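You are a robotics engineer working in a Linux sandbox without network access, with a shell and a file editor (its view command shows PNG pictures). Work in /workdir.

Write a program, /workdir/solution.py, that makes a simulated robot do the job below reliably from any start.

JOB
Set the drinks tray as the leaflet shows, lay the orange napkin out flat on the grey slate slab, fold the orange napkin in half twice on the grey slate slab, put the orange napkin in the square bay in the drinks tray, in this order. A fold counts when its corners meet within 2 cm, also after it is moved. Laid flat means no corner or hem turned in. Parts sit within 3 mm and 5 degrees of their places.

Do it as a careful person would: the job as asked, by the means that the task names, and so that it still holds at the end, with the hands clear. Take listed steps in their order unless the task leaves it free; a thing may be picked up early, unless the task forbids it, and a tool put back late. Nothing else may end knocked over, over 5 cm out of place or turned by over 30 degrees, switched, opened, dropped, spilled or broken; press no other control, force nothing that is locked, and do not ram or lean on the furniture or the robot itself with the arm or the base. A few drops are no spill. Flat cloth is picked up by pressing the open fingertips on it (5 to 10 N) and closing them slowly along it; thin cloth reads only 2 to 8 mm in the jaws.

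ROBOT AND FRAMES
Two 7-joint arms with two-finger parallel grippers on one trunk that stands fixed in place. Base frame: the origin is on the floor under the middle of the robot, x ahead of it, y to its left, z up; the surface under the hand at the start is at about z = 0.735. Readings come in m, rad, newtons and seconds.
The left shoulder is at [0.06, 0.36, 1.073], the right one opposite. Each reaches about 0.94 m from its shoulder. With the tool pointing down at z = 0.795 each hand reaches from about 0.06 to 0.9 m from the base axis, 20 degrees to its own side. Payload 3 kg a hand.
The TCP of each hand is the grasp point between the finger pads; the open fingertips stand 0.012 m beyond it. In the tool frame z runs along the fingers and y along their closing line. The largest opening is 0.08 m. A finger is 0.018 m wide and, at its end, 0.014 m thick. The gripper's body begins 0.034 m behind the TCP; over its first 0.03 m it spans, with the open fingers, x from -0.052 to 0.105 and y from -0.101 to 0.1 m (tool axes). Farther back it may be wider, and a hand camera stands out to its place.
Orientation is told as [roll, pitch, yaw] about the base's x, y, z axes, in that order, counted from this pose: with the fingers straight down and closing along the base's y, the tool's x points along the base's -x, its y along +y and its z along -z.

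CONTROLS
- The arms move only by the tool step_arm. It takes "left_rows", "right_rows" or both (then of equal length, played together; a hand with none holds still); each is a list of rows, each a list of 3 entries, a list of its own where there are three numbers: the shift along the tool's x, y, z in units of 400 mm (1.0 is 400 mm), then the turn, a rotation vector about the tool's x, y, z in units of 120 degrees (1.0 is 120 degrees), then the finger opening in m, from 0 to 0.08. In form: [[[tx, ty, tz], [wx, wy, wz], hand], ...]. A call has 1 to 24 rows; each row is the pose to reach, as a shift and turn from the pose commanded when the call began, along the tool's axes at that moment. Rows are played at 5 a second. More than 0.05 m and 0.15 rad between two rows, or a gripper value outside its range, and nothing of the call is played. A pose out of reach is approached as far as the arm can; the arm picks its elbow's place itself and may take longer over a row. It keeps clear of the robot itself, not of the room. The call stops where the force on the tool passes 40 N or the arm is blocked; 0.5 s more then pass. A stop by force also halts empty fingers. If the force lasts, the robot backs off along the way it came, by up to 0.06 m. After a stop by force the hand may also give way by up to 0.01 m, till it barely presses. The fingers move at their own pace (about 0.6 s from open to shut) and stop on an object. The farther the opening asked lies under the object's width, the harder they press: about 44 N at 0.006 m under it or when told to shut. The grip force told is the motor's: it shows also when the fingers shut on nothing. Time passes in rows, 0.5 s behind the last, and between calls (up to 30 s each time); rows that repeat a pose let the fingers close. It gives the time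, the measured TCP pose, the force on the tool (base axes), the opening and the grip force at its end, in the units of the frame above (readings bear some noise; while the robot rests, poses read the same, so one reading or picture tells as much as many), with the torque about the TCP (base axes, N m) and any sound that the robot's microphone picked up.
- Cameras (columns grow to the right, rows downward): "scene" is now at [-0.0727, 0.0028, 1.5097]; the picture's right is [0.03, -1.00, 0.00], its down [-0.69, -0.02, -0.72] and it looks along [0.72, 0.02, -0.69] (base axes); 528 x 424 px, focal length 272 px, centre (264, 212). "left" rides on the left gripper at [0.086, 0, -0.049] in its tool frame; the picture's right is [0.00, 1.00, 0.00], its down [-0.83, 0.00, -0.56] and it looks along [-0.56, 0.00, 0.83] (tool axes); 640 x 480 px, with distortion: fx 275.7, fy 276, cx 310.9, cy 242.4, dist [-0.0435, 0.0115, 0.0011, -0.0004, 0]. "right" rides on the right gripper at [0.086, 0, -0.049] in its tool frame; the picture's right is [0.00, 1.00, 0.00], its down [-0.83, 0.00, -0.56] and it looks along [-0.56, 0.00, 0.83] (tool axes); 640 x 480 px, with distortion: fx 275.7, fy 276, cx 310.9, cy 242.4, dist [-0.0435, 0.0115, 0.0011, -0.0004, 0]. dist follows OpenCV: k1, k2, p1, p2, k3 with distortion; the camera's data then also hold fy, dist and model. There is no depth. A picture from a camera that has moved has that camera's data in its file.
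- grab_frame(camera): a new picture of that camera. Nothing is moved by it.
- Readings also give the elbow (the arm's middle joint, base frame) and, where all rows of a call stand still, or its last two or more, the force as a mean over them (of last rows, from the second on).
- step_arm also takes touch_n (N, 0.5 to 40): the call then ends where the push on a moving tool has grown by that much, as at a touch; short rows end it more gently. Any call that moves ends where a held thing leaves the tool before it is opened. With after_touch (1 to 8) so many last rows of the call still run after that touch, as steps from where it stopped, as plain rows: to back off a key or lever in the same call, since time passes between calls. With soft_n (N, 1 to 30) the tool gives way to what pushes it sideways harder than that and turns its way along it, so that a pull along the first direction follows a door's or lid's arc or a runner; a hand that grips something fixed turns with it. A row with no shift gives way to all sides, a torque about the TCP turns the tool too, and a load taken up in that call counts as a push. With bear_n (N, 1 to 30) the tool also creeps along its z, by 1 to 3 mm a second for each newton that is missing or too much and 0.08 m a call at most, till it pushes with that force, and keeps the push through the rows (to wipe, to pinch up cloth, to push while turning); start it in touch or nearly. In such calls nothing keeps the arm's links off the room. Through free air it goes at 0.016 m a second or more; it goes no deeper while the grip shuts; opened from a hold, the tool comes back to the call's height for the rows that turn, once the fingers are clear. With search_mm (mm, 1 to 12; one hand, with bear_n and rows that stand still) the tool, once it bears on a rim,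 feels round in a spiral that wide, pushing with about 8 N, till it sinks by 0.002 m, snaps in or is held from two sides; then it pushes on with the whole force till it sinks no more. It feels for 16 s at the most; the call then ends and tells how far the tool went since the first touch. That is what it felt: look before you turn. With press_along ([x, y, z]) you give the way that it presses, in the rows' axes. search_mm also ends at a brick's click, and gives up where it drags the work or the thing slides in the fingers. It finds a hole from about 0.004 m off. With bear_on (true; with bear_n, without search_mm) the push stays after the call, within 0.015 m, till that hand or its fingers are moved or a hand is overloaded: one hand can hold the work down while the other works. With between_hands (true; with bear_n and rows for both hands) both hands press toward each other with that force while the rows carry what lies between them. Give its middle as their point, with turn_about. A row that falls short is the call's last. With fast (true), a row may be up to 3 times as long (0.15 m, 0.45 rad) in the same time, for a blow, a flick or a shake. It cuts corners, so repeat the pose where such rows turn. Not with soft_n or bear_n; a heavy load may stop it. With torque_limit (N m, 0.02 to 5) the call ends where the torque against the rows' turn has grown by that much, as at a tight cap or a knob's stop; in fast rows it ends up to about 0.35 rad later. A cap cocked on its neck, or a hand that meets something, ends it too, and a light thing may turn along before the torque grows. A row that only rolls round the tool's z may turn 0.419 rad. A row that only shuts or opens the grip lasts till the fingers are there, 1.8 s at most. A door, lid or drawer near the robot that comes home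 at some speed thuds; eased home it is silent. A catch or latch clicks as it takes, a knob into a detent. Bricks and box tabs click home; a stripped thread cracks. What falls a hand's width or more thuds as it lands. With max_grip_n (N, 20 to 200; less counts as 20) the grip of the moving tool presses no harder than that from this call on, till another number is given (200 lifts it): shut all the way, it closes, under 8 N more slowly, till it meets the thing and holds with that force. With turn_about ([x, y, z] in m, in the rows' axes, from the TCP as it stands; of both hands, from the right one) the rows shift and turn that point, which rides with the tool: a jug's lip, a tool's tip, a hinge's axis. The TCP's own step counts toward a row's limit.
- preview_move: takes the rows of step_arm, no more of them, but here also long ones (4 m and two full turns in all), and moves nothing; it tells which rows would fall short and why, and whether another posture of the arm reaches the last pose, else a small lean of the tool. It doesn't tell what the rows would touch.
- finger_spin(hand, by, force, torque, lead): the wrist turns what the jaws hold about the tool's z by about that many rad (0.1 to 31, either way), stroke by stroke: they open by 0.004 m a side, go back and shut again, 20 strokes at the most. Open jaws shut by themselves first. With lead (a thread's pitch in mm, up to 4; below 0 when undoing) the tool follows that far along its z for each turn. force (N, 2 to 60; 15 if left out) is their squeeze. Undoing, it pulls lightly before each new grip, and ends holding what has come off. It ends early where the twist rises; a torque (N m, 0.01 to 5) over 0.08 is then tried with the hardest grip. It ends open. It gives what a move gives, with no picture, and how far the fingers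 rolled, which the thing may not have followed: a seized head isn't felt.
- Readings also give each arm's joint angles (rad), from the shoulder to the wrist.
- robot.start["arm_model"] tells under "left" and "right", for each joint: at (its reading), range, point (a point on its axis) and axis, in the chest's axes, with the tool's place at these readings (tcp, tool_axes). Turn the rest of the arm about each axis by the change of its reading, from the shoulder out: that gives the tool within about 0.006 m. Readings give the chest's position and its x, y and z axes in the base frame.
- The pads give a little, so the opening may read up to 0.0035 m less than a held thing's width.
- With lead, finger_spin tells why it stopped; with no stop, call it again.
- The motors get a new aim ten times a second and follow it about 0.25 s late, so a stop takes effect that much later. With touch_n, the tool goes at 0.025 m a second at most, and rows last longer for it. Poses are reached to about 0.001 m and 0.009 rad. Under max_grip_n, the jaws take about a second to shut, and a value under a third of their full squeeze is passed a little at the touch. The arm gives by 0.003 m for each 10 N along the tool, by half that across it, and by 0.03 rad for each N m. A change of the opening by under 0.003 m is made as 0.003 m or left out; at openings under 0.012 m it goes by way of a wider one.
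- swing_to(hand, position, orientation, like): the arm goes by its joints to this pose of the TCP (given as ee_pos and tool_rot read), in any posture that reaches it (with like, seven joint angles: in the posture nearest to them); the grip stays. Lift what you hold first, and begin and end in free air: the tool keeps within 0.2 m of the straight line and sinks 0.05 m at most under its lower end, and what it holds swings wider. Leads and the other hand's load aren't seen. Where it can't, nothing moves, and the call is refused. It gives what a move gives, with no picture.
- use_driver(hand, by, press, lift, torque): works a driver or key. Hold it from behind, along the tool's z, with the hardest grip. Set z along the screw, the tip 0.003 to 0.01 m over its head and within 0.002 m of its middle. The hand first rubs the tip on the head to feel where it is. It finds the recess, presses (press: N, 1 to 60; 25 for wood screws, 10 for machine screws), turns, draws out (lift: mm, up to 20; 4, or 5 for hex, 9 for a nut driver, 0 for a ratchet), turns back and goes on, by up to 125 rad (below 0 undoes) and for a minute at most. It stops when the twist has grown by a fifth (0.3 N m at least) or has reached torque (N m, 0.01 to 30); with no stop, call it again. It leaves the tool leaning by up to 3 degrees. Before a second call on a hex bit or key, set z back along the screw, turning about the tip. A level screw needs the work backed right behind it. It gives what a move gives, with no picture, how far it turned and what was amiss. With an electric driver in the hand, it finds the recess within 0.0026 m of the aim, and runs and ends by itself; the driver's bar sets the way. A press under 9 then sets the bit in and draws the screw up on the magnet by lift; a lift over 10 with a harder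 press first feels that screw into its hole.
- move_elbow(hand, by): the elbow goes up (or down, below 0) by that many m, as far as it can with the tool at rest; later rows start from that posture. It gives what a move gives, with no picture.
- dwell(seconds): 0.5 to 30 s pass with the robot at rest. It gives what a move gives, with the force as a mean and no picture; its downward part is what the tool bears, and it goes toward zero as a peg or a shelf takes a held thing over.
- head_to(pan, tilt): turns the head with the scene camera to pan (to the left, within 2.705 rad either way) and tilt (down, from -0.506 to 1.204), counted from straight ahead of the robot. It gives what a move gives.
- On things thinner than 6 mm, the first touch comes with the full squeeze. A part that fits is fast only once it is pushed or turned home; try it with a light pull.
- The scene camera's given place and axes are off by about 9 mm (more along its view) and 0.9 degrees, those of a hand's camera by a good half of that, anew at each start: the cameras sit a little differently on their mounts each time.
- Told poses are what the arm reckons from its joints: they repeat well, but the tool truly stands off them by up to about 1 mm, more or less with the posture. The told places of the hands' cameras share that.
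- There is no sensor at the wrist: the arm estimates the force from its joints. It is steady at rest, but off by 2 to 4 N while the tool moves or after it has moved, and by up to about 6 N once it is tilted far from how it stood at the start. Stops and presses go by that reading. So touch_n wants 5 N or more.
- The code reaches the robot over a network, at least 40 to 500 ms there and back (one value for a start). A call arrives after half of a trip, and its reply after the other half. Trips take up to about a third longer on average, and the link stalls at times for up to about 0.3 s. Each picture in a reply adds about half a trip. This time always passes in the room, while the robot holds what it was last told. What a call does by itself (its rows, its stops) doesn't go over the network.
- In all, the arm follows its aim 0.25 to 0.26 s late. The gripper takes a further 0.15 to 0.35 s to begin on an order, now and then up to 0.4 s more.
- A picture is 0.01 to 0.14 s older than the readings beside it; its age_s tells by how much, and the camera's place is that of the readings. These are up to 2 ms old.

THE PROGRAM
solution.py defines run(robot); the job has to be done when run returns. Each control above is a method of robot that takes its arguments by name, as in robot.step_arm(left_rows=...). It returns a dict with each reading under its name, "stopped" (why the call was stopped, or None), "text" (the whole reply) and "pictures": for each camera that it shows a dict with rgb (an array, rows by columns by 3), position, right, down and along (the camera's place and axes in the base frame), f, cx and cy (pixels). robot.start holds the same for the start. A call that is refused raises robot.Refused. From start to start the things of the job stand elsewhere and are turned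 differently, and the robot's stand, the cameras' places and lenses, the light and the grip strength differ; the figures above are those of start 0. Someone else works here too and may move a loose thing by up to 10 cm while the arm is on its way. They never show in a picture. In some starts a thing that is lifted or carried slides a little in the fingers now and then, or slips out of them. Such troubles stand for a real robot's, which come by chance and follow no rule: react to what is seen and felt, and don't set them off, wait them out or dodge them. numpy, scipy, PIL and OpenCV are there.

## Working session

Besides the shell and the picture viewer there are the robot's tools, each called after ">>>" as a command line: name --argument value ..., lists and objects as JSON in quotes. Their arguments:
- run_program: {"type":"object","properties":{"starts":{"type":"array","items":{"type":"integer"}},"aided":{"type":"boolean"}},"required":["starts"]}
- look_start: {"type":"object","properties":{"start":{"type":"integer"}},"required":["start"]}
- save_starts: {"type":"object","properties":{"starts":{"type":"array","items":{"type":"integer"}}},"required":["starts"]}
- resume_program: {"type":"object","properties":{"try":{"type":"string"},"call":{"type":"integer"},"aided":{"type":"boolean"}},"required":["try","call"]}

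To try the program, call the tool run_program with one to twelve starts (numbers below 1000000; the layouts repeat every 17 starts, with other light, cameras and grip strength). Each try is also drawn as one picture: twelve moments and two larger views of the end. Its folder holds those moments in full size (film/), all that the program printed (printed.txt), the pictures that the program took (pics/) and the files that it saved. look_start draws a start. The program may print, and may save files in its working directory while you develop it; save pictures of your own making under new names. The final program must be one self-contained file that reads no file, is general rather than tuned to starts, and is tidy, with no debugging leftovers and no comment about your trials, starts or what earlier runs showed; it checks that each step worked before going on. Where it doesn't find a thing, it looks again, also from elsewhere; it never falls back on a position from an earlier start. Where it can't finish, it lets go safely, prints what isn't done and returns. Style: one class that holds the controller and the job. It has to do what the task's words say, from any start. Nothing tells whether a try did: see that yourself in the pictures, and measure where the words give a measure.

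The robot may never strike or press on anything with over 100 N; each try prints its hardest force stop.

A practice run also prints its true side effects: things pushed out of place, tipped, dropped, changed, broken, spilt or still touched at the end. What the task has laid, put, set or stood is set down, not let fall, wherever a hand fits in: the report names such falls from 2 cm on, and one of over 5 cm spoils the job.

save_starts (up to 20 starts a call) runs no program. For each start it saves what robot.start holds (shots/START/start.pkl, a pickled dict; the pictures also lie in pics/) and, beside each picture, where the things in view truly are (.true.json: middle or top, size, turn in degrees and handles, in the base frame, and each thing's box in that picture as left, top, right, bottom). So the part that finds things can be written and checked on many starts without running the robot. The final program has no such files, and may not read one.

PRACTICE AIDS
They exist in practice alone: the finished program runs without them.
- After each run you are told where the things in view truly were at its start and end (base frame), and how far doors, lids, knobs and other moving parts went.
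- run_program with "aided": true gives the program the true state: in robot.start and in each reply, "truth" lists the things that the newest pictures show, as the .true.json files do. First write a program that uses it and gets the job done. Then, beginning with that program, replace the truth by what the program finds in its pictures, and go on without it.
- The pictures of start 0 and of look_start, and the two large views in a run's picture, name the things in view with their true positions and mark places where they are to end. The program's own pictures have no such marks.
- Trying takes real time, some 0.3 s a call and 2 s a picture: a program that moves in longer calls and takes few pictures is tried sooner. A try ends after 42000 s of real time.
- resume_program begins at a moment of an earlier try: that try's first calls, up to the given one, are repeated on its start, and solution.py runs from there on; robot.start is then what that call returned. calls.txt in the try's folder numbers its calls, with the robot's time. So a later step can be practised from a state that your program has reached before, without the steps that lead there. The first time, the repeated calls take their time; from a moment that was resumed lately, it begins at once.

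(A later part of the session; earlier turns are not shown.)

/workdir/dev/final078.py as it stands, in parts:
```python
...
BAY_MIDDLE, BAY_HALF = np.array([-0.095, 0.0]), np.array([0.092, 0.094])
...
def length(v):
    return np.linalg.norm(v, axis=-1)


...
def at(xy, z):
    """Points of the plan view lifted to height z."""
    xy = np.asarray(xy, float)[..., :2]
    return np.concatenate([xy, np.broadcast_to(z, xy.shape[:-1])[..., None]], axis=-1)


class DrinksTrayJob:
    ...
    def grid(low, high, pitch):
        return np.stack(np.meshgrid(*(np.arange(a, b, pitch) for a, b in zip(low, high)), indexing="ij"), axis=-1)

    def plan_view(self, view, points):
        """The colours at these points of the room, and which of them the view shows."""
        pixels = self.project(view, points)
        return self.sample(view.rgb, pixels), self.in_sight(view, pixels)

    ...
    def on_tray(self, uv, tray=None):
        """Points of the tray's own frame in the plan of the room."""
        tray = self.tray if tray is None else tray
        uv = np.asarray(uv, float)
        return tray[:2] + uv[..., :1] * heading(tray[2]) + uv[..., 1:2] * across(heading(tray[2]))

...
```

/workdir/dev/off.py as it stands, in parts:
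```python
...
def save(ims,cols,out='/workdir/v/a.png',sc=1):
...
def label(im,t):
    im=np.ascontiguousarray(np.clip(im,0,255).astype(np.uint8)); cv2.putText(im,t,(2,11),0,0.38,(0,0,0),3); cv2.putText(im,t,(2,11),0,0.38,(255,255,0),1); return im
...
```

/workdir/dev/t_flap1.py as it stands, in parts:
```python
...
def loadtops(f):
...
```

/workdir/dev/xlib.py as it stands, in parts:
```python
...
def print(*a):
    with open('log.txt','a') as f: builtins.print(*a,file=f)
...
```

>>> run_program --starts '[250,251,252,253,254,255,256,257,258,259,260,261]'

```text
start 250: the program ran to its end; ended at 1107 s after 473 calls; force stops 0; side effects: none; picture: runs/078_start250/film.png
truly, at the start (base frame, m): walnut drinks tray middle [0.757, -0.132, 0.746], turned -91.0 degrees; walnut wine decanter middle [0.906, -0.432, 0.799], turned -146.0 degrees; amber glass stopper middle [0.808, -0.366, 0.754], turned -91.0 degrees; green liqueur glass middle [0.605, -0.034, 0.762], turned -47.0 degrees; green liqueur glass middle [0.536, -0.023, 0.762], turned 109.0 degrees; green liqueur glass middle [0.569, -0.122, 0.762], turned -4.0 degrees; green liqueur glass middle [0.565, -0.214, 0.762], turned 117.0 degrees; green liqueur glass middle [0.606, -0.292, 0.762], turned -87.0 degrees; green liqueur glass middle [0.655, -0.38, 0.762], turned -109.0 degrees; yellow olive pot middle [0.652, -0.459, 0.759], turned -99.0 degrees; yellow pot lid middle [0.569, -0.412, 0.75], turned -89.0 degrees; orange napkin middle [0.728, 0.174, 0.75], its own corners [[0.736, 0.236, 0.736], [0.811, 0.16, 0.736], [0.711, 0.05, 0.759], [0.628, 0.253, 0.736]], 42% lying open; grey slate slab top [0.72, 0.213, 0.735], turned 0.0 degrees; square bay in the drinks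 tray top [0.759, -0.037, 0.743], turned -91.0 degrees; wooden stopper ring middle [0.808, -0.366, 0.743], turned -91.0 degrees; green roof middle [0.645, 0.497, 0.759], turned -90.0 degrees
truly, at the end (base frame, m): walnut drinks tray middle [0.757, -0.132, 0.746], turned -91.0 degrees; walnut wine decanter middle [0.802, -0.169, 0.807], turned -155.0 degrees; amber glass stopper middle [0.802, -0.169, 0.875], turned -98.0 degrees; green liqueur glass middle [0.817, -0.295, 0.77], turned 6.0 degrees; green liqueur glass middle [0.689, -0.293, 0.77], turned 152.0 degrees; green liqueur glass middle [0.753, -0.293, 0.77], turned 18.0 degrees; green liqueur glass middle [0.69, -0.237, 0.77], turned 94.0 degrees; green liqueur glass middle [0.755, -0.238, 0.77], turned -72.0 degrees; green liqueur glass middle [0.819, -0.239, 0.77], turned -116.0 degrees; yellow olive pot middle [0.706, -0.168, 0.767], turned -114.0 degrees; yellow pot lid middle [0.706, -0.167, 0.799], turned -97.0 degrees; orange napkin middle [0.754, -0.043, 0.747], its own corners [[0.685, -0.104, 0.747], [0.687, -0.097, 0.746], [0.689, -0.098, 0.744], [0.689, -0.106, 0.747]], 26% lying open; grey slate slab top [0.72, 0.213, 0.735], turned 0.0 degrees; square bay in the drinks tray top [0.759, -0.037, 0.743], turned -91.0 degrees; small round cheese middle [0.58, 0.642, 0.756], turned 120.0 degrees; small round cheese middle [0.58, 0.712, 0.756], turned 50.0 degrees

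start 251: the program ran to its end; ended at 1334 s after 487 calls; force stops 0; side effects: none; picture: runs/078_start251/film.png
truly, at the start (base frame, m): walnut drinks tray middle [0.799, -0.103, 0.746], turned 92.0 degrees; walnut wine decanter middle [0.841, -0.406, 0.799], turned 28.0 degrees; amber glass stopper middle [0.753, -0.501, 0.753], turned 50.0 degrees; green liqueur glass middle [0.538, -0.016, 0.762], turned -107.0 degrees; green liqueur glass middle [0.645, -0.248, 0.762], turned 76.0 degrees; green liqueur glass middle [0.616, 0.008, 0.762], turned -79.0 degrees; green liqueur glass middle [0.645, -0.137, 0.762], turned 66.0 degrees; green liqueur glass middle [0.723, -0.357, 0.762], turned -143.0 degrees; green liqueur glass middle [0.614, -0.384, 0.762], turned 167.0 degrees; yellow olive pot middle [0.558, -0.459, 0.759], turned -83.0 degrees; yellow pot lid middle [0.526, -0.315, 0.75], turned -26.0 degrees; orange napkin middle [0.731, 0.203, 0.749], its own corners [[0.772, 0.239, 0.736], [0.773, 0.151, 0.753], [0.736, 0.153, 0.74], [0.659, 0.297, 0.737]], 36% lying open; grey slate slab top [0.72, 0.213, 0.735], turned 0.0 degrees; square bay in the drinks tray top [0.802, -0.198, 0.743], turned 92.0 degrees; brass acorn cap middle [0.785, 0.415, 0.747], turned -90.0 degrees; green roof middle [0.645, 0.497, 0.759], turned -90.0 degrees
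truly, at the end (base frame, m): walnut drinks tray middle [0.799, -0.103, 0.746], turned 92.0 degrees; walnut wine decanter middle [0.753, -0.069, 0.807], turned 52.0 degrees; amber glass stopper middle [0.753, -0.069, 0.876], turned 42.0 degrees; green liqueur glass middle [0.794, 0.06, 0.77], turned -74.0 degrees; green liqueur glass middle [0.732, 0.001, 0.77], turned 90.0 degrees; green liqueur glass middle [0.859, 0.061, 0.77], turned -42.0 degrees; green liqueur glass middle [0.86, 0.004, 0.77], turned 73.0 degrees; green liqueur glass middle [0.797, 0.003, 0.77], turned -90.0 degrees; green liqueur glass middle [0.731, 0.058, 0.77], turned 172.0 degrees; yellow olive pot middle [0.849, -0.065, 0.767], turned -129.0 degrees; yellow pot lid middle [0.849, -0.065, 0.799], turned 4.0 degrees; orange napkin middle [0.802, -0.203, 0.747], its own corners [[0.741, -0.267, 0.751], [0.743, -0.264, 0.744], [0.742, -0.264, 0.744], [0.731, -0.266, 0.749]], 26% lying open; grey slate slab top [0.72, 0.213, 0.735], turned 0.0 degrees; square bay in the drinks tray top [0.802, -0.198, 0.743], turned 92.0 degrees; small round cheese middle [0.58, 0.642, 0.756], turned 120.0 degrees; small round cheese middle [0.58, 0.712, 0.756], turned 50.0 degrees

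start 252: the program ran to its end; ended at 1169 s after 523 calls; force stops 0; side effects: none; picture: runs/078_start252/film.png
truly, at the start (base frame, m): walnut drinks tray middle [0.793, -0.068, 0.746], turned -86.0 degrees; walnut wine decanter middle [0.918, -0.332, 0.799], turned 164.0 degrees; amber glass stopper middle [0.844, -0.331, 0.753], turned 90.0 degrees; green liqueur glass middle [0.604, 0.103, 0.762], turned -145.0 degrees; green liqueur glass middle [0.636, -0.005, 0.762], turned 97.0 degrees; green liqueur glass middle [0.538, 0.013, 0.762], turned 127.0 degrees; green liqueur glass middle [0.634, -0.094, 0.762], turned 107.0 degrees; green liqueur glass middle [0.577, -0.184, 0.762], turned 81.0 degrees; green liqueur glass middle [0.563, -0.09, 0.762], turned -43.0 degrees; yellow olive pot middle [0.655, -0.33, 0.759], turned -96.0 degrees; yellow pot lid middle [0.566, -0.291, 0.75], turned -46.0 degrees; orange napkin middle [0.68, 0.356, 0.753], its own corners [[0.709, 0.403, 0.736], [0.736, 0.315, 0.746], [0.737, 0.331, 0.743], [0.625, 0.449, 0.736]], 27% lying open; grey slate slab top [0.72, 0.313, 0.735], turned 0.0 degrees; square bay in the drinks tray top [0.786, 0.026, 0.743], turned -86.0 degrees; wooden stopper ring middle [0.738, -0.342, 0.743], turned -90.0 degrees; green roof middle [0.645, 0.597, 0.759], turned -90.0 degrees
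truly, at the end (base frame, m): walnut drinks tray middle [0.793, -0.068, 0.746], turned -86.0 degrees; walnut wine decanter middle [0.841, -0.101, 0.807], turned 157.0 degrees; amber glass stopper middle [0.841, -0.101, 0.874], turned 112.0 degrees; green liqueur glass middle [0.8, -0.173, 0.77], turned -160.0 degrees; green liqueur glass middle [0.868, -0.226, 0.77], turned 98.0 degrees; green liqueur glass middle [0.741, -0.234, 0.77], turned 97.0 degrees; green liqueur glass middle [0.863, -0.17, 0.77], turned 97.0 degrees; green liqueur glass middle [0.805, -0.231, 0.77], turned 75.0 degrees; green liqueur glass middle [0.736, -0.179, 0.77], turned -72.0 degrees; yellow olive pot middle [0.746, -0.108, 0.767], turned -100.0 degrees; yellow pot lid middle [0.745, -0.109, 0.799], turned -38.0 degrees; orange napkin middle [0.779, 0.02, 0.746], its own corners [[0.722, -0.044, 0.752], [0.715, -0.04, 0.745], [0.716, -0.042, 0.745], [0.714, -0.045, 0.748]], 26% lying open; grey slate slab top [0.72, 0.313, 0.735], turned 0.0 degrees; square bay in the drinks tray top [0.786, 0.026, 0.743], turned -86.0 degrees; small round cheese middle [0.58, 0.742, 0.756], turned 120.0 degrees; green roof middle [0.645, 0.597, 0.759], turned -90.0 degrees

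start 253: the program ran to its end; ended at 1564 s after 629 calls; force stops 0; side effects: none; picture: runs/078_start253/film.png
truly, at the start (base frame, m): walnut drinks tray middle [0.781, -0.096, 0.746], turned -87.0 degrees; walnut wine decanter middle [0.86, -0.349, 0.799], turned -13.0 degrees; amber glass stopper middle [0.753, -0.334, 0.754], turned -82.0 degrees; green liqueur glass middle [0.55, 0.077, 0.762], turned 142.0 degrees; green liqueur glass middle [0.624, -0.284, 0.762], turned 11.0 degrees; green liqueur glass middle [0.561, -0.024, 0.762], turned -105.0 degrees; green liqueur glass middle [0.577, -0.103, 0.762], turned 87.0 degrees; green liqueur glass middle [0.558, -0.167, 0.762], turned -171.0 degrees; green liqueur glass middle [0.555, -0.288, 0.762], turned -122.0 degrees; yellow olive pot middle [0.666, -0.362, 0.759], turned -89.0 degrees; yellow pot lid middle [0.569, -0.383, 0.75], turned 128.0 degrees; orange napkin middle [0.693, 0.332, 0.75], its own corners [[0.708, 0.388, 0.736], [0.747, 0.304, 0.738], [0.74, 0.32, 0.769], [0.608, 0.416, 0.736]], 32% lying open; grey slate slab top [0.72, 0.313, 0.735], turned 0.0 degrees; square bay in the drinks tray top [0.776, -0.001, 0.743], turned -87.0 degrees; wooden stopper ring middle [0.753, -0.334, 0.743], turned -82.0 degrees
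truly, at the end (base frame, m): walnut drinks tray middle [0.78, -0.096, 0.746], turned -87.0 degrees; walnut wine decanter middle [0.828, -0.13, 0.807], turned 10.0 degrees; amber glass stopper middle [0.829, -0.13, 0.875], turned -15.0 degrees; green liqueur glass middle [0.724, -0.26, 0.77], turned 119.0 degrees; green liqueur glass middle [0.848, -0.2, 0.77], turned 33.0 degrees; green liqueur glass middle [0.785, -0.203, 0.77], turned -98.0 degrees; green liqueur glass middle [0.852, -0.255, 0.77], turned -119.0 degrees; green liqueur glass middle [0.787, -0.258, 0.77], turned -170.0 degrees; green liqueur glass middle [0.721, -0.204, 0.77], turned -129.0 degrees; yellow olive pot middle [0.733, -0.134, 0.767], turned -127.0 degrees; yellow pot lid middle [0.732, -0.134, 0.799], turned 124.0 degrees; orange napkin middle [0.77, -0.007, 0.747], its own corners [[0.709, -0.063, 0.745], [0.7, -0.07, 0.744], [0.706, -0.071, 0.745], [0.709, -0.066, 0.744]], 25% lying open; grey slate slab top [0.72, 0.313, 0.735], turned 0.0 degrees; square bay in the drinks tray top [0.776, -0.001, 0.743], turned -87.0 degrees; small round cheese middle [0.58, 0.742, 0.756], turned 120.0 degrees; green roof middle [0.645, 0.597, 0.759], turned -90.0 degrees

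start 254: the program ran to its end; ended at 2567 s after 961 calls; force stops 0; side effects: none; picture: runs/078_start254/film.png
truly, at the start (base frame, m): walnut drinks tray middle [0.787, -0.064, 0.746], turned -86.0 degrees; walnut wine decanter middle [0.815, -0.323, 0.799], turned -10.0 degrees; amber glass stopper middle [0.85, -0.394, 0.753], turned 45.0 degrees; green liqueur glass middle [0.595, 0.117, 0.762], turned -90.0 degrees; green liqueur glass middle [0.606, 0.052, 0.762], turned 85.0 degrees; green liqueur glass middle [0.618, -0.01, 0.762], turned 125.0 degrees; green liqueur glass middle [0.583, -0.085, 0.762], turned -84.0 degrees; green liqueur glass middle [0.624, -0.2, 0.762], turned 56.0 degrees; green liqueur glass middle [0.56, -0.296, 0.762], turned -47.0 degrees; yellow olive pot middle [0.662, -0.349, 0.759], turned -81.0 degrees; yellow pot lid middle [0.577, -0.382, 0.75], turned -60.0 degrees; orange napkin middle [0.665, 0.297, 0.751], its own corners [[0.682, 0.332, 0.736], [0.73, 0.276, 0.747], [0.708, 0.279, 0.769], [0.584, 0.379, 0.736]], 30% lying open; square bay in the drinks tray top [0.781, 0.031, 0.743], turned -86.0 degrees; wooden stopper ring middle [0.738, -0.342, 0.743], turned -90.0 degrees
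truly, at the end (base frame, m): walnut drinks tray middle [0.787, -0.064, 0.746], turned -86.0 degrees; walnut wine decanter middle [0.836, -0.097, 0.807], turned 8.0 degrees; amber glass stopper middle [0.836, -0.097, 0.875], turned 61.0 degrees; green liqueur glass middle [0.798, -0.226, 0.77], turned -119.0 degrees; green liqueur glass middle [0.795, -0.171, 0.77], turned 33.0 degrees; green liqueur glass middle [0.861, -0.222, 0.77], turned 141.0 degrees; green liqueur glass middle [0.73, -0.174, 0.77], turned -92.0 degrees; green liqueur glass middle [0.859, -0.166, 0.77], turned 26.0 degrees; green liqueur glass middle [0.735, -0.23, 0.77], turned -48.0 degrees; yellow olive pot middle [0.739, -0.103, 0.767], turned -59.0 degrees; yellow pot lid middle [0.74, -0.103, 0.799], turned -59.0 degrees; orange napkin middle [0.775, 0.026, 0.748], its own corners [[0.716, -0.039, 0.744], [0.716, -0.041, 0.748], [0.708, -0.039, 0.745], [0.717, -0.035, 0.745]], 27% lying open; grey slate slab top [0.72, 0.313, 0.735], turned 0.0 degrees; square bay in the drinks tray top [0.781, 0.031, 0.743], turned -86.0 degrees; small round cheese middle [0.58, 0.742, 0.756], turned 120.0 degrees; green roof middle [0.645, 0.597, 0.759], turned -90.0 degrees

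start 255: the program ran to its end; ended at 1860 s after 731 calls; force stops 0; side effects: none; picture: runs/078_start255/film.png
truly, at the start (base frame, m): walnut drinks tray middle [0.782, -0.018, 0.746], turned 80.0 degrees; walnut wine decanter middle [0.858, -0.311, 0.799], turned -165.0 degrees; amber glass stopper middle [0.745, -0.262, 0.753], turned -100.0 degrees; green liqueur glass middle [0.532, -0.031, 0.762], turned 97.0 degrees; green liqueur glass middle [0.566, 0.134, 0.762], turned 172.0 degrees; green liqueur glass middle [0.595, -0.088, 0.762], turned -99.0 degrees; green liqueur glass middle [0.598, -0.011, 0.762], turned 92.0 degrees; green liqueur glass middle [0.544, -0.296, 0.762], turned -6.0 degrees; green liqueur glass middle [0.606, -0.21, 0.762], turned -73.0 degrees; yellow olive pot middle [0.63, -0.286, 0.759], turned 2.0 degrees; yellow pot lid middle [0.574, -0.374, 0.75], turned -114.0 degrees; orange napkin middle [0.7, 0.343, 0.751], its own corners [[0.73, 0.403, 0.736], [0.717, 0.276, 0.736], [0.732, 0.311, 0.766], [0.619, 0.429, 0.736]], 31% lying open; grey slate slab top [0.72, 0.313, 0.735], turned 0.0 degrees; square bay in the drinks tray top [0.765, -0.111, 0.743], turned 80.0 degrees; wooden stopper ring middle [0.738, -0.342, 0.743], turned -90.0 degrees; brass acorn cap middle [0.785, 0.515, 0.747], turned -90.0 degrees
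truly, at the end (base frame, m): walnut drinks tray middle [0.782, -0.018, 0.746], turned 80.0 degrees; walnut wine decanter middle [0.744, 0.025, 0.807], turned -179.0 degrees; amber glass stopper middle [0.744, 0.026, 0.875], turned -33.0 degrees; green liqueur glass middle [0.747, 0.153, 0.77], turned -173.0 degrees; green liqueur glass middle [0.872, 0.131, 0.77], turned -180.0 degrees; green liqueur glass middle [0.81, 0.141, 0.77], turned -83.0 degrees; green liqueur glass middle [0.8, 0.087, 0.77], turned 122.0 degrees; green liqueur glass middle [0.736, 0.098, 0.77], turned -1.0 degrees; green liqueur glass middle [0.863, 0.076, 0.77], turned -111.0 degrees; yellow olive pot middle [0.837, 0.01, 0.767], turned -65.0 degrees; yellow pot lid middle [0.837, 0.01, 0.799], turned 171.0 degrees; orange napkin middle [0.76, -0.117, 0.746], its own corners [[0.687, -0.166, 0.75], [0.682, -0.16, 0.745], [0.682, -0.159, 0.75], [0.682, -0.162, 0.751]], 26% lying open; grey slate slab top [0.72, 0.313, 0.735], turned 0.0 degrees; square bay in the drinks tray top [0.766, -0.111, 0.743], turned 80.0 degrees; small round cheese middle [0.58, 0.742, 0.756], turned 120.0 degrees; green roof middle [0.645, 0.597, 0.759], turned -90.0 degrees

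start 256: the program ran to its end; ended at 1171 s after 476 calls; force stops 0; side effects: none; picture: runs/078_start256/film.png
truly, at the start (base frame, m): walnut drinks tray middle [0.784, -0.059, 0.746], turned -89.0 degrees; walnut wine decanter middle [0.973, -0.33, 0.799], turned -107.0 degrees; amber glass stopper middle [0.834, -0.371, 0.754], turned -84.0 degrees; green liqueur glass middle [0.594, 0.109, 0.762], turned 97.0 degrees; green liqueur glass middle [0.589, 0.049, 0.762], turned -99.0 degrees; green liqueur glass middle [0.61, -0.146, 0.762], turned -162.0 degrees; green liqueur glass middle [0.573, -0.317, 0.762], turned 8.0 degrees; green liqueur glass middle [0.806, -0.31, 0.762], turned 171.0 degrees; green liqueur glass middle [0.562, -0.227, 0.762], turned -165.0 degrees; yellow olive pot middle [0.56, -0.058, 0.759], turned 144.0 degrees; yellow pot lid middle [0.657, -0.32, 0.75], turned -22.0 degrees; orange napkin middle [0.666, 0.261, 0.752], its own corners [[0.658, 0.32, 0.736], [0.726, 0.219, 0.736], [0.704, 0.271, 0.776], [0.581, 0.305, 0.735]], 28% lying open; grey slate slab top [0.72, 0.313, 0.735], turned 0.0 degrees; square bay in the drinks tray top [0.782, 0.036, 0.743], turned -89.0 degrees
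truly, at the end (base frame, m): walnut drinks tray middle [0.784, -0.059, 0.746], turned -89.0 degrees; walnut wine decanter middle [0.83, -0.095, 0.807], turned -113.0 degrees; amber glass stopper middle [0.831, -0.094, 0.875], turned 180.0 degrees; green liqueur glass middle [0.786, -0.164, 0.77], turned 75.0 degrees; green liqueur glass middle [0.787, -0.221, 0.77], turned -129.0 degrees; green liqueur glass middle [0.85, -0.219, 0.77], turned -168.0 degrees; green liqueur glass middle [0.721, -0.166, 0.77], turned -7.0 degrees; green liqueur glass middle [0.849, -0.164, 0.77], turned 172.0 degrees; green liqueur glass middle [0.722, -0.222, 0.77], turned -173.0 degrees; yellow olive pot middle [0.735, -0.096, 0.767], turned 107.0 degrees; yellow pot lid middle [0.734, -0.095, 0.799], turned 8.0 degrees; orange napkin middle [0.775, 0.031, 0.746], its own corners [[0.707, -0.03, 0.745], [0.707, -0.028, 0.744], [0.713, -0.028, 0.749], [0.708, -0.028, 0.748]], 26% lying open; grey slate slab top [0.72, 0.313, 0.735], turned 0.0 degrees; square bay in the drinks tray top [0.782, 0.036, 0.743], turned -89.0 degrees; small round cheese middle [0.58, 0.742, 0.756], turned 120.0 degrees; green roof middle [0.645, 0.597, 0.759], turned -90.0 degrees

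start 257: the program ran to its end; ended at 1161 s after 475 calls; force stops 0; side effects: none; picture: runs/078_start257/film.png
truly, at the start (base frame, m): walnut drinks tray middle [0.768, -0.121, 0.746], turned 89.0 degrees; walnut wine decanter middle [0.834, -0.383, 0.799], turned -37.0 degrees; amber glass stopper middle [0.655, -0.351, 0.753], turned 99.0 degrees; green liqueur glass middle [0.524, -0.009, 0.762], turned -158.0 degrees; green liqueur glass middle [0.607, -0.051, 0.762], turned -98.0 degrees; green liqueur glass middle [0.612, -0.175, 0.762], turned 101.0 degrees; green liqueur glass middle [0.569, 0.068, 0.762], turned -89.0 degrees; green liqueur glass middle [0.612, -0.257, 0.762], turned -163.0 degrees; green liqueur glass middle [0.525, -0.321, 0.762], turned -138.0 degrees; yellow olive pot middle [0.654, -0.425, 0.759], turned -81.0 degrees; yellow pot lid middle [0.567, -0.409, 0.75], turned -79.0 degrees; orange napkin middle [0.711, 0.222, 0.752], its own corners [[0.747, 0.256, 0.736], [0.753, 0.17, 0.764], [0.749, 0.187, 0.766], [0.68, 0.33, 0.736]], 30% lying open; grey slate slab top [0.72, 0.263, 0.735], turned 0.0 degrees; square bay in the drinks tray top [0.766, -0.216, 0.743], turned 89.0 degrees; wooden stopper ring middle [0.738, -0.392, 0.743], turned -90.0 degrees; brass acorn cap middle [0.785, 0.465, 0.747], turned -90.0 degrees
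truly, at the end (base frame, m): walnut drinks tray middle [0.768, -0.121, 0.746], turned 89.0 degrees; walnut wine decanter middle [0.723, -0.085, 0.807], turned -14.0 degrees; amber glass stopper middle [0.723, -0.085, 0.875], turned 85.0 degrees; green liqueur glass middle [0.707, -0.014, 0.77], turned -143.0 degrees; green liqueur glass middle [0.835, 0.039, 0.77], turned -172.0 degrees; green liqueur glass middle [0.834, -0.016, 0.77], turned 117.0 degrees; green liqueur glass middle [0.771, 0.041, 0.77], turned -68.0 degrees; green liqueur glass middle [0.77, -0.015, 0.77], turned -142.0 degrees; green liqueur glass middle [0.707, 0.043, 0.77], turned -72.0 degrees; yellow olive pot middle [0.819, -0.086, 0.767], turned -59.0 degrees; yellow pot lid middle [0.819, -0.086, 0.799], turned -56.0 degrees; orange napkin middle [0.757, -0.222, 0.746], its own corners [[0.686, -0.277, 0.751], [0.685, -0.272, 0.744], [0.7, -0.284, 0.747], [0.688, -0.28, 0.75]], 27% lying open; grey slate slab top [0.72, 0.263, 0.735], turned 0.0 degrees; square bay in the drinks tray top [0.766, -0.216, 0.743], turned 89.0 degrees; small round cheese middle [0.58, 0.692, 0.756], turned 120.0 degrees; green roof middle [0.645, 0.547, 0.759], turned -90.0 degrees

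start 258: the program ran to its end; ended at 1145 s after 456 calls; force stops 0; side effects: none; picture: runs/078_start258/film.png
truly, at the start (base frame, m): walnut drinks tray middle [0.796, -0.043, 0.746], turned -87.0 degrees; walnut wine decanter middle [0.932, -0.327, 0.799], turned 167.0 degrees; amber glass stopper middle [0.736, -0.292, 0.754], turned -81.0 degrees; green liqueur glass middle [0.637, 0.107, 0.762], turned -52.0 degrees; green liqueur glass middle [0.574, -0.005, 0.762], turned -92.0 degrees; green liqueur glass middle [0.61, -0.161, 0.762], turned 88.0 degrees; green liqueur glass middle [0.629, -0.069, 0.762], turned -168.0 degrees; green liqueur glass middle [0.54, -0.11, 0.762], turned 18.0 degrees; green liqueur glass middle [0.652, -0.307, 0.762], turned -118.0 degrees; yellow olive pot middle [0.819, -0.303, 0.759], turned 5.0 degrees; yellow pot lid middle [0.563, -0.26, 0.75], turned -92.0 degrees; orange napkin middle [0.712, 0.366, 0.751], its own corners [[0.708, 0.426, 0.736], [0.778, 0.365, 0.736], [0.714, 0.301, 0.736], [0.622, 0.434, 0.736]], 33% lying open; grey slate slab top [0.72, 0.313, 0.735], turned 0.0 degrees; square bay in the drinks tray top [0.791, 0.052, 0.743], turned -87.0 degrees; wooden stopper ring middle [0.736, -0.292, 0.743], turned -81.0 degrees
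truly, at the end (base frame, m): walnut drinks tray middle [0.796, -0.043, 0.746], turned -87.0 degrees; walnut wine decanter middle [0.845, -0.076, 0.807], turned 161.0 degrees; amber glass stopper middle [0.845, -0.076, 0.876], turned -51.0 degrees; green liqueur glass middle [0.871, -0.201, 0.77], turned -52.0 degrees; green liqueur glass middle [0.739, -0.153, 0.77], turned -129.0 degrees; green liqueur glass middle [0.805, -0.204, 0.77], turned 43.0 degrees; green liqueur glass middle [0.803, -0.149, 0.77], turned -160.0 degrees; green liqueur glass middle [0.742, -0.209, 0.77], turned -5.0 degrees; green liqueur glass middle [0.866, -0.145, 0.77], turned -110.0 degrees; yellow olive pot middle [0.748, -0.082, 0.767], turned -17.0 degrees; yellow pot lid middle [0.747, -0.082, 0.799], turned -145.0 degrees; orange napkin middle [0.791, 0.047, 0.747], its own corners [[0.739, -0.021, 0.746], [0.735, -0.023, 0.744], [0.736, -0.018, 0.75], [0.721, -0.015, 0.749]], 27% lying open; grey slate slab top [0.72, 0.313, 0.735], turned 0.0 degrees; square bay in the drinks tray top [0.791, 0.052, 0.743], turned -87.0 degrees; small round cheese middle [0.58, 0.742, 0.756], turned 120.0 degrees; green roof middle [0.645, 0.597, 0.759], turned -90.0 degrees

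start 259: the program ran to its end; ended at 1369 s after 551 calls; force stops 0; side effects: none; picture: runs/078_start259/film.png
truly, at the start (base frame, m): walnut drinks tray middle [0.787, -0.091, 0.746], turned -95.0 degrees; walnut wine decanter middle [0.877, -0.354, 0.799], turned -11.0 degrees; amber glass stopper middle [0.614, -0.13, 0.753], turned 113.0 degrees; green liqueur glass middle [0.559, 0.097, 0.762], turned -105.0 degrees; green liqueur glass middle [0.621, 0.028, 0.762], turned 128.0 degrees; green liqueur glass middle [0.628, -0.059, 0.762], turned 58.0 degrees; green liqueur glass middle [0.547, -0.119, 0.762], turned 57.0 degrees; green liqueur glass middle [0.622, -0.281, 0.762], turned 0.0 degrees; green liqueur glass middle [0.628, -0.203, 0.762], turned -123.0 degrees; yellow olive pot middle [0.668, -0.357, 0.759], turned -78.0 degrees; yellow pot lid middle [0.577, -0.367, 0.75], turned 25.0 degrees; orange napkin middle [0.728, 0.286, 0.75], its own corners [[0.766, 0.341, 0.736], [0.786, 0.238, 0.736], [0.677, 0.166, 0.736], [0.679, 0.39, 0.737]], 40% lying open; grey slate slab top [0.72, 0.313, 0.735], turned 0.0 degrees; square bay in the drinks tray top [0.795, 0.003, 0.743], turned -95.0 degrees; wooden stopper ring middle [0.738, -0.342, 0.743], turned -90.0 degrees; brass acorn cap middle [0.785, 0.515, 0.747], turned -90.0 degrees
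truly, at the end (base frame, m): walnut drinks tray middle [0.787, -0.091, 0.746], turned -95.0 degrees; walnut wine decanter middle [0.831, -0.13, 0.807], turned -21.0 degrees; amber glass stopper middle [0.831, -0.13, 0.875], turned -131.0 degrees; green liqueur glass middle [0.715, -0.193, 0.77], turned -158.0 degrees; green liqueur glass middle [0.778, -0.198, 0.77], turned 120.0 degrees; green liqueur glass middle [0.774, -0.252, 0.77], turned 87.0 degrees; green liqueur glass middle [0.711, -0.248, 0.77], turned 34.0 degrees; green liqueur glass middle [0.838, -0.257, 0.77], turned 7.0 degrees; green liqueur glass middle [0.843, -0.201, 0.77], turned -115.0 degrees; yellow olive pot middle [0.736, -0.124, 0.767], turned -108.0 degrees; yellow pot lid middle [0.735, -0.124, 0.799], turned 48.0 degrees; orange napkin middle [0.789, -0.002, 0.746], its own corners [[0.719, -0.058, 0.746], [0.719, -0.054, 0.746], [0.719, -0.055, 0.749], [0.72, -0.057, 0.744]], 26% lying open; grey slate slab top [0.72, 0.313, 0.735], turned 0.0 degrees; square bay in the drinks tray top [0.795, 0.003, 0.743], turned -95.0 degrees; small round cheese middle [0.58, 0.742, 0.756], turned 120.0 degrees; green roof middle [0.645, 0.597, 0.759], turned -90.0 degrees

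start 260: the program ran to its end; ended at 1855 s after 714 calls; force stops 0; side effects: none; picture: runs/078_start260/film.png
truly, at the start (base frame, m): walnut drinks tray middle [0.797, 0.003, 0.746], turned 90.0 degrees; walnut wine decanter middle [0.843, -0.369, 0.799], turned 52.0 degrees; amber glass stopper middle [0.926, -0.279, 0.753], turned -37.0 degrees; green liqueur glass middle [0.557, 0.003, 0.762], turned -32.0 degrees; green liqueur glass middle [0.633, 0.037, 0.762], turned 76.0 degrees; green liqueur glass middle [0.766, -0.281, 0.762], turned 75.0 degrees; green liqueur glass middle [0.621, -0.059, 0.762], turned 174.0 degrees; green liqueur glass middle [0.601, -0.139, 0.762], turned -96.0 degrees; green liqueur glass middle [0.623, -0.248, 0.762], turned -113.0 degrees; yellow olive pot middle [0.664, -0.352, 0.759], turned -106.0 degrees; yellow pot lid middle [0.571, -0.369, 0.75], turned -63.0 degrees; orange napkin middle [0.715, 0.344, 0.754], its own corners [[0.753, 0.38, 0.736], [0.753, 0.28, 0.75], [0.736, 0.302, 0.783], [0.684, 0.44, 0.738]], 25% lying open; grey slate slab top [0.72, 0.313, 0.735], turned 0.0 degrees; square bay in the drinks tray top [0.798, -0.092, 0.743], turned 90.0 degrees; wooden stopper ring middle [0.738, -0.342, 0.743], turned -90.0 degrees; green roof middle [0.645, 0.597, 0.759], turned -90.0 degrees
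truly, at the end (base frame, m): walnut drinks tray middle [0.797, 0.003, 0.746], turned 90.0 degrees; walnut wine decanter middle [0.751, 0.038, 0.807], turned 48.0 degrees; amber glass stopper middle [0.751, 0.038, 0.874], turned -37.0 degrees; green liqueur glass middle [0.796, 0.165, 0.77], turned -2.0 degrees; green liqueur glass middle [0.861, 0.166, 0.77], turned 47.0 degrees; green liqueur glass middle [0.732, 0.11, 0.77], turned 90.0 degrees; green liqueur glass middle [0.797, 0.11, 0.77], turned 144.0 degrees; green liqueur glass middle [0.86, 0.109, 0.77], turned -119.0 degrees; green liqueur glass middle [0.731, 0.164, 0.77], turned -112.0 degrees; yellow olive pot middle [0.846, 0.039, 0.767], turned -76.0 degrees; yellow pot lid middle [0.846, 0.039, 0.799], turned -52.0 degrees; orange napkin middle [0.794, -0.098, 0.747], its own corners [[0.73, -0.157, 0.745], [0.723, -0.156, 0.75], [0.726, -0.158, 0.752], [0.733, -0.158, 0.745]], 26% lying open; grey slate slab top [0.72, 0.313, 0.735], turned 0.0 degrees; square bay in the drinks tray top [0.798, -0.092, 0.743], turned 90.0 degrees; small round cheese middle [0.58, 0.742, 0.756], turned 120.0 degrees; green roof middle [0.645, 0.597, 0.759], turned -90.0 degrees

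start 261: the program ran to its end; ended at 1308 s after 566 calls; force stops 0; side effects: none; picture: runs/078_start261/film.png
truly, at the start (base frame, m): walnut drinks tray middle [0.784, 0.026, 0.746], turned 84.0 degrees; walnut wine decanter middle [0.866, -0.254, 0.799], turned -49.0 degrees; amber glass stopper middle [0.676, -0.226, 0.754], turned -113.0 degrees; green liqueur glass middle [0.597, 0.161, 0.762], turned -55.0 degrees; green liqueur glass middle [0.536, 0.058, 0.762], turned -69.0 degrees; green liqueur glass middle [0.607, 0.055, 0.762], turned 174.0 degrees; green liqueur glass middle [0.568, -0.043, 0.762], turned 148.0 degrees; green liqueur glass middle [0.613, -0.131, 0.762], turned -89.0 degrees; green liqueur glass middle [0.587, -0.191, 0.762], turned -71.0 degrees; yellow olive pot middle [0.658, -0.309, 0.759], turned -86.0 degrees; yellow pot lid middle [0.573, -0.287, 0.75], turned -155.0 degrees; orange napkin middle [0.657, 0.37, 0.75], its own corners [[0.692, 0.431, 0.736], [0.697, 0.324, 0.75], [0.679, 0.343, 0.788], [0.585, 0.461, 0.736]], 33% lying open; grey slate slab top [0.72, 0.363, 0.735], turned 0.0 degrees; square bay in the drinks tray top [0.774, -0.069, 0.743], turned 84.0 degrees; wooden stopper ring middle [0.676, -0.226, 0.743], turned -113.0 degrees; leaflet middle [1.035, -0.05, 0.868], turned -93.0 degrees
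truly, at the end (base frame, m): walnut drinks tray middle [0.784, 0.026, 0.746], turned 84.0 degrees; walnut wine decanter middle [0.744, 0.066, 0.807], turned -41.0 degrees; amber glass stopper middle [0.743, 0.067, 0.875], turned -76.0 degrees; green liqueur glass middle [0.859, 0.124, 0.77], turned -78.0 degrees; green liqueur glass middle [0.739, 0.195, 0.77], turned -55.0 degrees; green liqueur glass middle [0.796, 0.13, 0.77], turned -179.0 degrees; green liqueur glass middle [0.733, 0.139, 0.77], turned 133.0 degrees; green liqueur glass middle [0.866, 0.179, 0.77], turned -67.0 degrees; green liqueur glass middle [0.803, 0.188, 0.77], turned -37.0 degrees; yellow olive pot middle [0.838, 0.056, 0.767], turned -94.0 degrees; yellow pot lid middle [0.838, 0.056, 0.799], turned -171.0 degrees; orange napkin middle [0.77, -0.074, 0.749], its own corners [[0.691, -0.125, 0.747], [0.696, -0.114, 0.746], [0.697, -0.115, 0.744], [0.702, -0.125, 0.754]], 26% lying open; grey slate slab top [0.72, 0.363, 0.735], turned 0.0 degrees; square bay in the drinks tray top [0.774, -0.069, 0.743], turned 84.0 degrees; green roof middle [0.645, 0.647, 0.759], turned -90.0 degrees; small round cheese middle [0.58, 0.792, 0.756], turned 120.0 degrees
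```

```bash
cd /workdir
sed -n 1,60p dev/p0_head.py | grep -n -i "seat\|BAY\|TRAY" | cut -c1-200; cat > dev/gaps4.py <<'E'
import numpy as np
# start: tray(x,y,deg), decanter, stopper, pot, lid, glasses, corners
E={250:((.757,-.132,-91),(.802,-.169),(.802,-.169),(.706,-.168),(.706,-.167),[(.817,-.295),(.689,-.293),(.753,-.293),(.69,-.237),(.755,-.238),(.819,-.239)],[[0.685,-0.104,0.747],[0.687,-0.097,0.746],[0.689,-0.098,0.744],[0.689,-0.106,0.747]]),
251:((.799,-.103,92),(.753,-.069),(.753,-.069),(.849,-.065),(.849,-.065),[(.794,.06),(.732,.001),(.859,.061),(.86,.004),(.797,.003),(.731,.058)],[[0.741,-0.267,0.751],[0.743,-0.264,0.744],[0.742,-0.264,0.744],[0.731,-0.266,0.749]]),
252:((.793,-.068,-86),(.841,-.101),(.841,-.101),(.746,-.108),(.745,-.109),[(.8,-.173),(.868,-.226),(.741,-.234),(.863,-.17),(.805,-.231),(.736,-.179)],[[0.722,-0.044,0.752],[0.715,-0.04,0.745],[0.716,-0.042,0.745],[0.714,-0.045,0.748]]),
253:((.78,-.096,-87),(.828,-.13),(.829,-.13),(.733,-.134),(.732,-.134),[(.724,-.26),(.848,-.2),(.785,-.203),(.852,-.255),(.787,-.258),(.721,-.204)],[[0.709,-0.063,0.745],[0.7,-0.07,0.744],[0.706,-0.071,0.745],[0.709,-0.066,0.744]]),
254:((.787,-.064,-86),(.836,-.097),(.836,-.097),(.739,-.103),(.74,-.103),[(.798,-.226),(.795,-.171),(.861,-.222),(.73,-.174),(.859,-.166),(.735,-.23)],[[0.716,-0.039,0.744],[0.716,-0.041,0.748],[0.708,-0.039,0.745],[0.717,-0.035,0.745]]),
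255:((.782,-.018,80),(.744,.025),(.744,.026),(.837,.01),(.837,.01),[(.747,.153),(.872,.131),(.81,.141),(.8,.087),(.736,.098),(.863,.076)],[[0.687,-0.166,0.75],[0.682,-0.16,0.745],[0.682,-0.159,0.75],[0.682,-0.162,0.751]]),
256:((.784,-.059,-89),(.83,-.095),(.831,-.094),(.735,-.096),(.734,-.095),[(.786,-.164),(.787,-.221),(.85,-.219),(.721,-.166),(.849,-.164),(.722,-.222)],[[0.707,-0.03,0.745],[0.707,-0.028,0.744],[0.713,-0.028,0.749],[0.708,-0.028,0.748]]),
257:((.768,-.121,89),(.723,-.085),(.723,-.085),(.819,-.086),(.819,-.086),[(.707,-.014),(.835,.039),(.834,-.016),(.771,.041),(.77,-.015),(.707,.043)],[[0.686,-0.277,0.751],[0.685,-0.272,0.744],[0.7,-0.284,0.747],[0.688,-0.28,0.75]]),
258:((.796,-.043,-87),(.845,-.076),(.845,-.076),(.748,-.082),(.747,-.082),[(.871,-.201),(.739,-.153),(.805,-.204),(.803,-.149),(.742,-.209),(.866,-.145)],[[0.739,-0.021,0.746],[0.735,-0.023,0.744],[0.736,-0.018,0.75],[0.721,-0.015,0.749]]),
259:((.787,-.091,-95),(.831,-.13),(.831,-.13),(.736,-.124),(.735,-.124),[(.715,-.193),(.778,-.198),(.774,-.252),(.711,-.248),(.838,-.257),(.843,-.201)],[[0.719,-0.058,0.746],[0.719,-0.054,0.746],[0.719,-0.055,0.749],[0.72,-0.057,0.744]]),
260:((.797,.003,90),(.751,.038),(.751,.038),(.846,.039),(.846,.039),[(.796,.165),(.861,.166),(.732,.11),(.797,.11),(.86,.109),(.731,.164)],[[0.73,-0.157,0.745],[0.723,-0.156,0.75],[0.726,-0.158,0.752],[0.733,-0.158,0.745]]),
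261:((.784,.026,84),(.744,.066),(.743,.067),(.838,.056),(.838,.056),[(.859,.124),(.739,.195),(.796,.13),(.733,.139),(.866,.179),(.803,.188)],[[0.691,-0.125,0.747],[0.696,-0.114,0.746],[0.697,-0.115,0.744],[0.702,-0.125,0.754]])}
G=np.array([(u,v) for u in (.106,.162) for v in (-.064,0,.064)])
for k,(t,d,s,p,l,g,C) in E.items():
    C=np.array(C); D=np.linalg.norm(C[:,None]-C[None],axis=-1)
    best=None
    for da in np.arange(-.5,.51,.1):   # the turn is told in whole degrees
        a=np.radians(t[2]+da); R=np.array([[np.cos(a),np.sin(a)],[-np.sin(a),np.cos(a)]]); f=lambda q:(np.array(q)-t[:2])@R.T
        e=np.r_[np.linalg.norm(f(d)-(.036,.046)),np.linalg.norm(f(p)-(.036,-.050)),np.linalg.norm(f(g)[:,None]-G[None],axis=-1).min(1)]
        if best is None or (e**2).sum()<(best[0]**2).sum(): best=e,f(C[:,:2])
    print(k,'corner gap',np.round(D.max()*1e3,1),'seat max',np.round(best[0].max()*1e3,1),'stopper',np.round(np.linalg.norm(np.subtract(s,d))*1e3,1),'lid',np.round(np.linalg.norm(np.subtract(l,p))*1e3,1),'corners off bay middle',np.round(np.abs(best[1]-(-.095,0)).max(0)*1e3))
E
python3 dev/gaps4.py; for s in $(seq 250 261); do cat runs/078_start$s/printed.txt; done | head
(python3 dev/t_flap0.py 078_start25{0,1,2,3,4,5} > /tmp/a.txt 2>&1 &) ; python3 dev/t_flap0.py 078_start25{6,7,8,9} 078_start26{0,1} > /tmp/b.txt 2>&1; sleep 20; wc -l /tmp/a.txt /tmp/b.txt
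```

```text
1:"""Set the drinks tray, then spread the napkin on the slab, fold it twice and put it in the tray's bay."""
13:STEPS = ("set the drinks tray", "lay the napkin out flat", "fold the napkin twice", "put the napkin in the bay")
38:# The tray in its own frame: u runs from the bay to the glasses, v to the left of that.
39:TRAY_HALF = np.array([0.195, 0.102])
40:TRAY_TOP, TRAY_FLOOR = TABLE + 0.022, TABLE + 0.009
41:TRAY_HANDLES = np.array([(u, v) for u in (-0.207, 0.207) for v in np.linspace(-0.036, 0.036, 9)])
42:BAY_MIDDLE, BAY_HALF = np.array([-0.095, 0.0]), np.array([0.092, 0.094])
43:SEATS = {"decanter": [(0.036, 0.046)], "pot": [(0.036, -0.05)],
45:SEAT_RADIUS = {"decanter": 0.0288, "pot": 0.0288, "glass": 0.0176}
250 corner gap 9.3 seat max 1.2 stopper 0.0 lid 1.0 corners off bay middle [71. 73.]
251 corner gap 13.2 seat max 1.3 stopper 0.0 lid 0.0 corners off bay middle [67. 72.]
252 corner gap 10.7 seat max 1.6 stopper 0.0 lid 1.4 corners off bay middle [67. 77.]
253 corner gap 11.4 seat max 1.3 stopper 1.0 lid 1.0 corners off bay middle [67. 79.]
254 corner gap 9.8 seat max 1.5 stopper 0.0 lid 1.0 corners off bay middle [67. 77.]
255 corner gap 9.3 seat max 1.2 stopper 1.0 lid 0.0 corners off bay middle [67. 75.]
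256 corner gap 7.8 seat max 1.1 stopper 1.4 lid 1.4 corners off bay middle [65. 77.]
257 corner gap 19.4 seat max 1.0 stopper 0.0 lid 0.0 corners off bay middle [69. 80.]
258 corner gap 19.2 seat max 1.2 stopper 0.0 lid 1.0 corners off bay middle [71. 73.]
259 corner gap 5.5 seat max 2.0 stopper 0.0 lid 1.0 corners off bay middle [67. 71.]
260 corner gap 11.4 seat max 1.5 stopper 0.0 lid 0.0 corners off bay middle [66. 75.]
261 corner gap 15.0 seat max 1.9 stopper 1.4 lid 0.0 corners off bay middle [66. 75.]
   6 /tmp/a.txt
   6 /tmp/b.txt
  12 total
```

```bash
cd /workdir; cat > dev/t_steps.py <<'E'
exec(open('/workdir/dev/t_flap1.py').read().split("if __name__")[0])
ims=[]
for f in sorted(glob.glob('/workdir/dev/tops/078*.pk')):
    j,res=loadtops(f); r=os.path.basename(f)[-6:-3]
    T=[x for x in res if x[0]=='top']
    i=max(k for k,x in enumerate(T) if x[2].share>0.97)
    a=next(x for x in T[i:] if x[2].share<0.65); b=next(x for x in T[i:] if x[2].share<0.35); c=[x for x in res if x[0]=='bay'][-1]
    line=r
    for k,v,n,h in (T[i],a,b,c):
        m=np.array([0.7,j.slab[:,1].mean()]) if k=='top' else j.on_tray(BAY_MIDDLE); s=0.21 if k=='top' else 0.12
        g=j.grid(m-s,m+s,s/115); col,seen=j.plan_view(v,at(g,h))
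        ims.append(label(cv2.resize(col[::-1,::-1],(230,230)),f'{r} {v.n}'))
        line+=f" | {np.round(length(n.sides)*1e3).astype(int)} {n.share:.2f}"+(f" margin {min((n.points-j.slab[0]).min(),(j.slab[1]-n.points).min())*1e3:.0f}" if k=='top' else '')
    print(line)
rows=[np.hstack([np.asarray(i,np.float32) for i in ims[k:k+8]]) for k in range(0,len(ims),8)]
Image.fromarray(np.clip(np.vstack(rows),0,255).astype(np.uint8)).save('/workdir/v/a.png')
E
python3 dev/t_steps.py 2>&1 | cut -c1-200 | tail -14; cmp solution.py dev/final078.py && echo "solution unchanged"; grep -n "open(\|pickle\|truth\|import \|print(" solution.py; grep -n -i "#.*\(start [0-9]\|trial\|earlier run\|debug\|TODO\)" solution.py; python3 -m pyflakes solution.py 2>&1 | head -5; grep -n "^class \|^def " solution.py
```

```text
250 | [258 262 260 258] 1.03 margin 8 | [132 263 133 263] 0.54 margin 8 | [135 133 136 137] 0.29 margin 10 | [132 135 133 129] 0.27
251 | [258 255 262 263] 1.02 margin 9 | [129 263 133 266] 0.53 margin 12 | [135 133 136 136] 0.29 margin 13 | [135 137 135 127] 0.27
252 | [261 262 262 262] 1.04 margin 17 | [131 265 135 267] 0.54 margin 9 | [133 133 135 137] 0.28 margin 13 | [129 133 131 129] 0.26
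253 | [264 260 264 263] 1.05 margin 12 | [133 265 134 266] 0.54 margin 10 | [137 131 136 138] 0.29 margin 13 | [135 137 134 127] 0.28
254 | [262 258 263 263] 1.05 margin 19 | [132 269 132 267] 0.54 margin 8 | [133 131 137 137] 0.28 margin 12 | [135 137 131 125] 0.27
255 | [266 263 261 254] 1.04 margin -4 | [131 269 134 267] 0.54 margin 9 | [133 133 134 136] 0.28 margin 13 | [130 133 131 129] 0.27
256 | [258 265 260 258] 1.03 margin 11 | [130 261 133 274] 0.54 margin 12 | [133 133 130 134] 0.28 margin 12 | [128 131 127 131] 0.26
257 | [259 256 262 258] 1.03 margin 28 | [132 263 130 274] 0.54 margin 11 | [131 135 132 132] 0.28 margin 7 | [133 129 129 130] 0.27
258 | [262 257 264 266] 1.03 margin 26 | [129 267 125 273] 0.54 margin 6 | [133 132 142 135] 0.29 margin 5 | [142 134 131 125] 0.28
259 | [261 262 263 259] 1.05 margin 14 | [132 266 133 266] 0.54 margin 12 | [128 135 132 137] 0.28 margin -3 | [131 135 133 127] 0.27
260 | [262 261 264 262] 1.05 margin 5 | [130 255 131 267] 0.53 margin 9 | [135 129 138 139] 0.29 margin 7 | [135 135 130 127] 0.27
261 | [261 257 257 255] 1.03 margin 15 | [129 263 133 271] 0.54 margin 13 | [130 133 136 136] 0.28 margin 14 | [131 135 131 125] 0.27
solution unchanged
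3:import contextlib
4:import itertools
5:from types import SimpleNamespace
7:import cv2
8:import numpy as np
9:from scipy import ndimage
10:from scipy.optimize import least_squares
11:from scipy.spatial.transform import Rotation
2133:            print(f"Not done: {', '.join(STEPS[self.steps_done:])} ({trouble})")
python3.13: No module named pyflakes
118:class Unfinished(Exception):
122:class Mishap(Exception):
126:def attitude(yaw=0.0, pitch=0.0, roll=0.0):
131:def turn_between(a, b):
135:def turned(axes, rotvec):
139:def swing(a, b):
145:def rotation(rotvec):
149:def length(v):
153:def unit(v):
158:def heading(angle):
162:def bearing(v):
166:def across(v):
170:def wrap(angle, period=2 * np.pi):
174:def ramp(value, low, high):
178:def at(xy, z):
184:class DrinksTrayJob:
2139:def run(robot):
```

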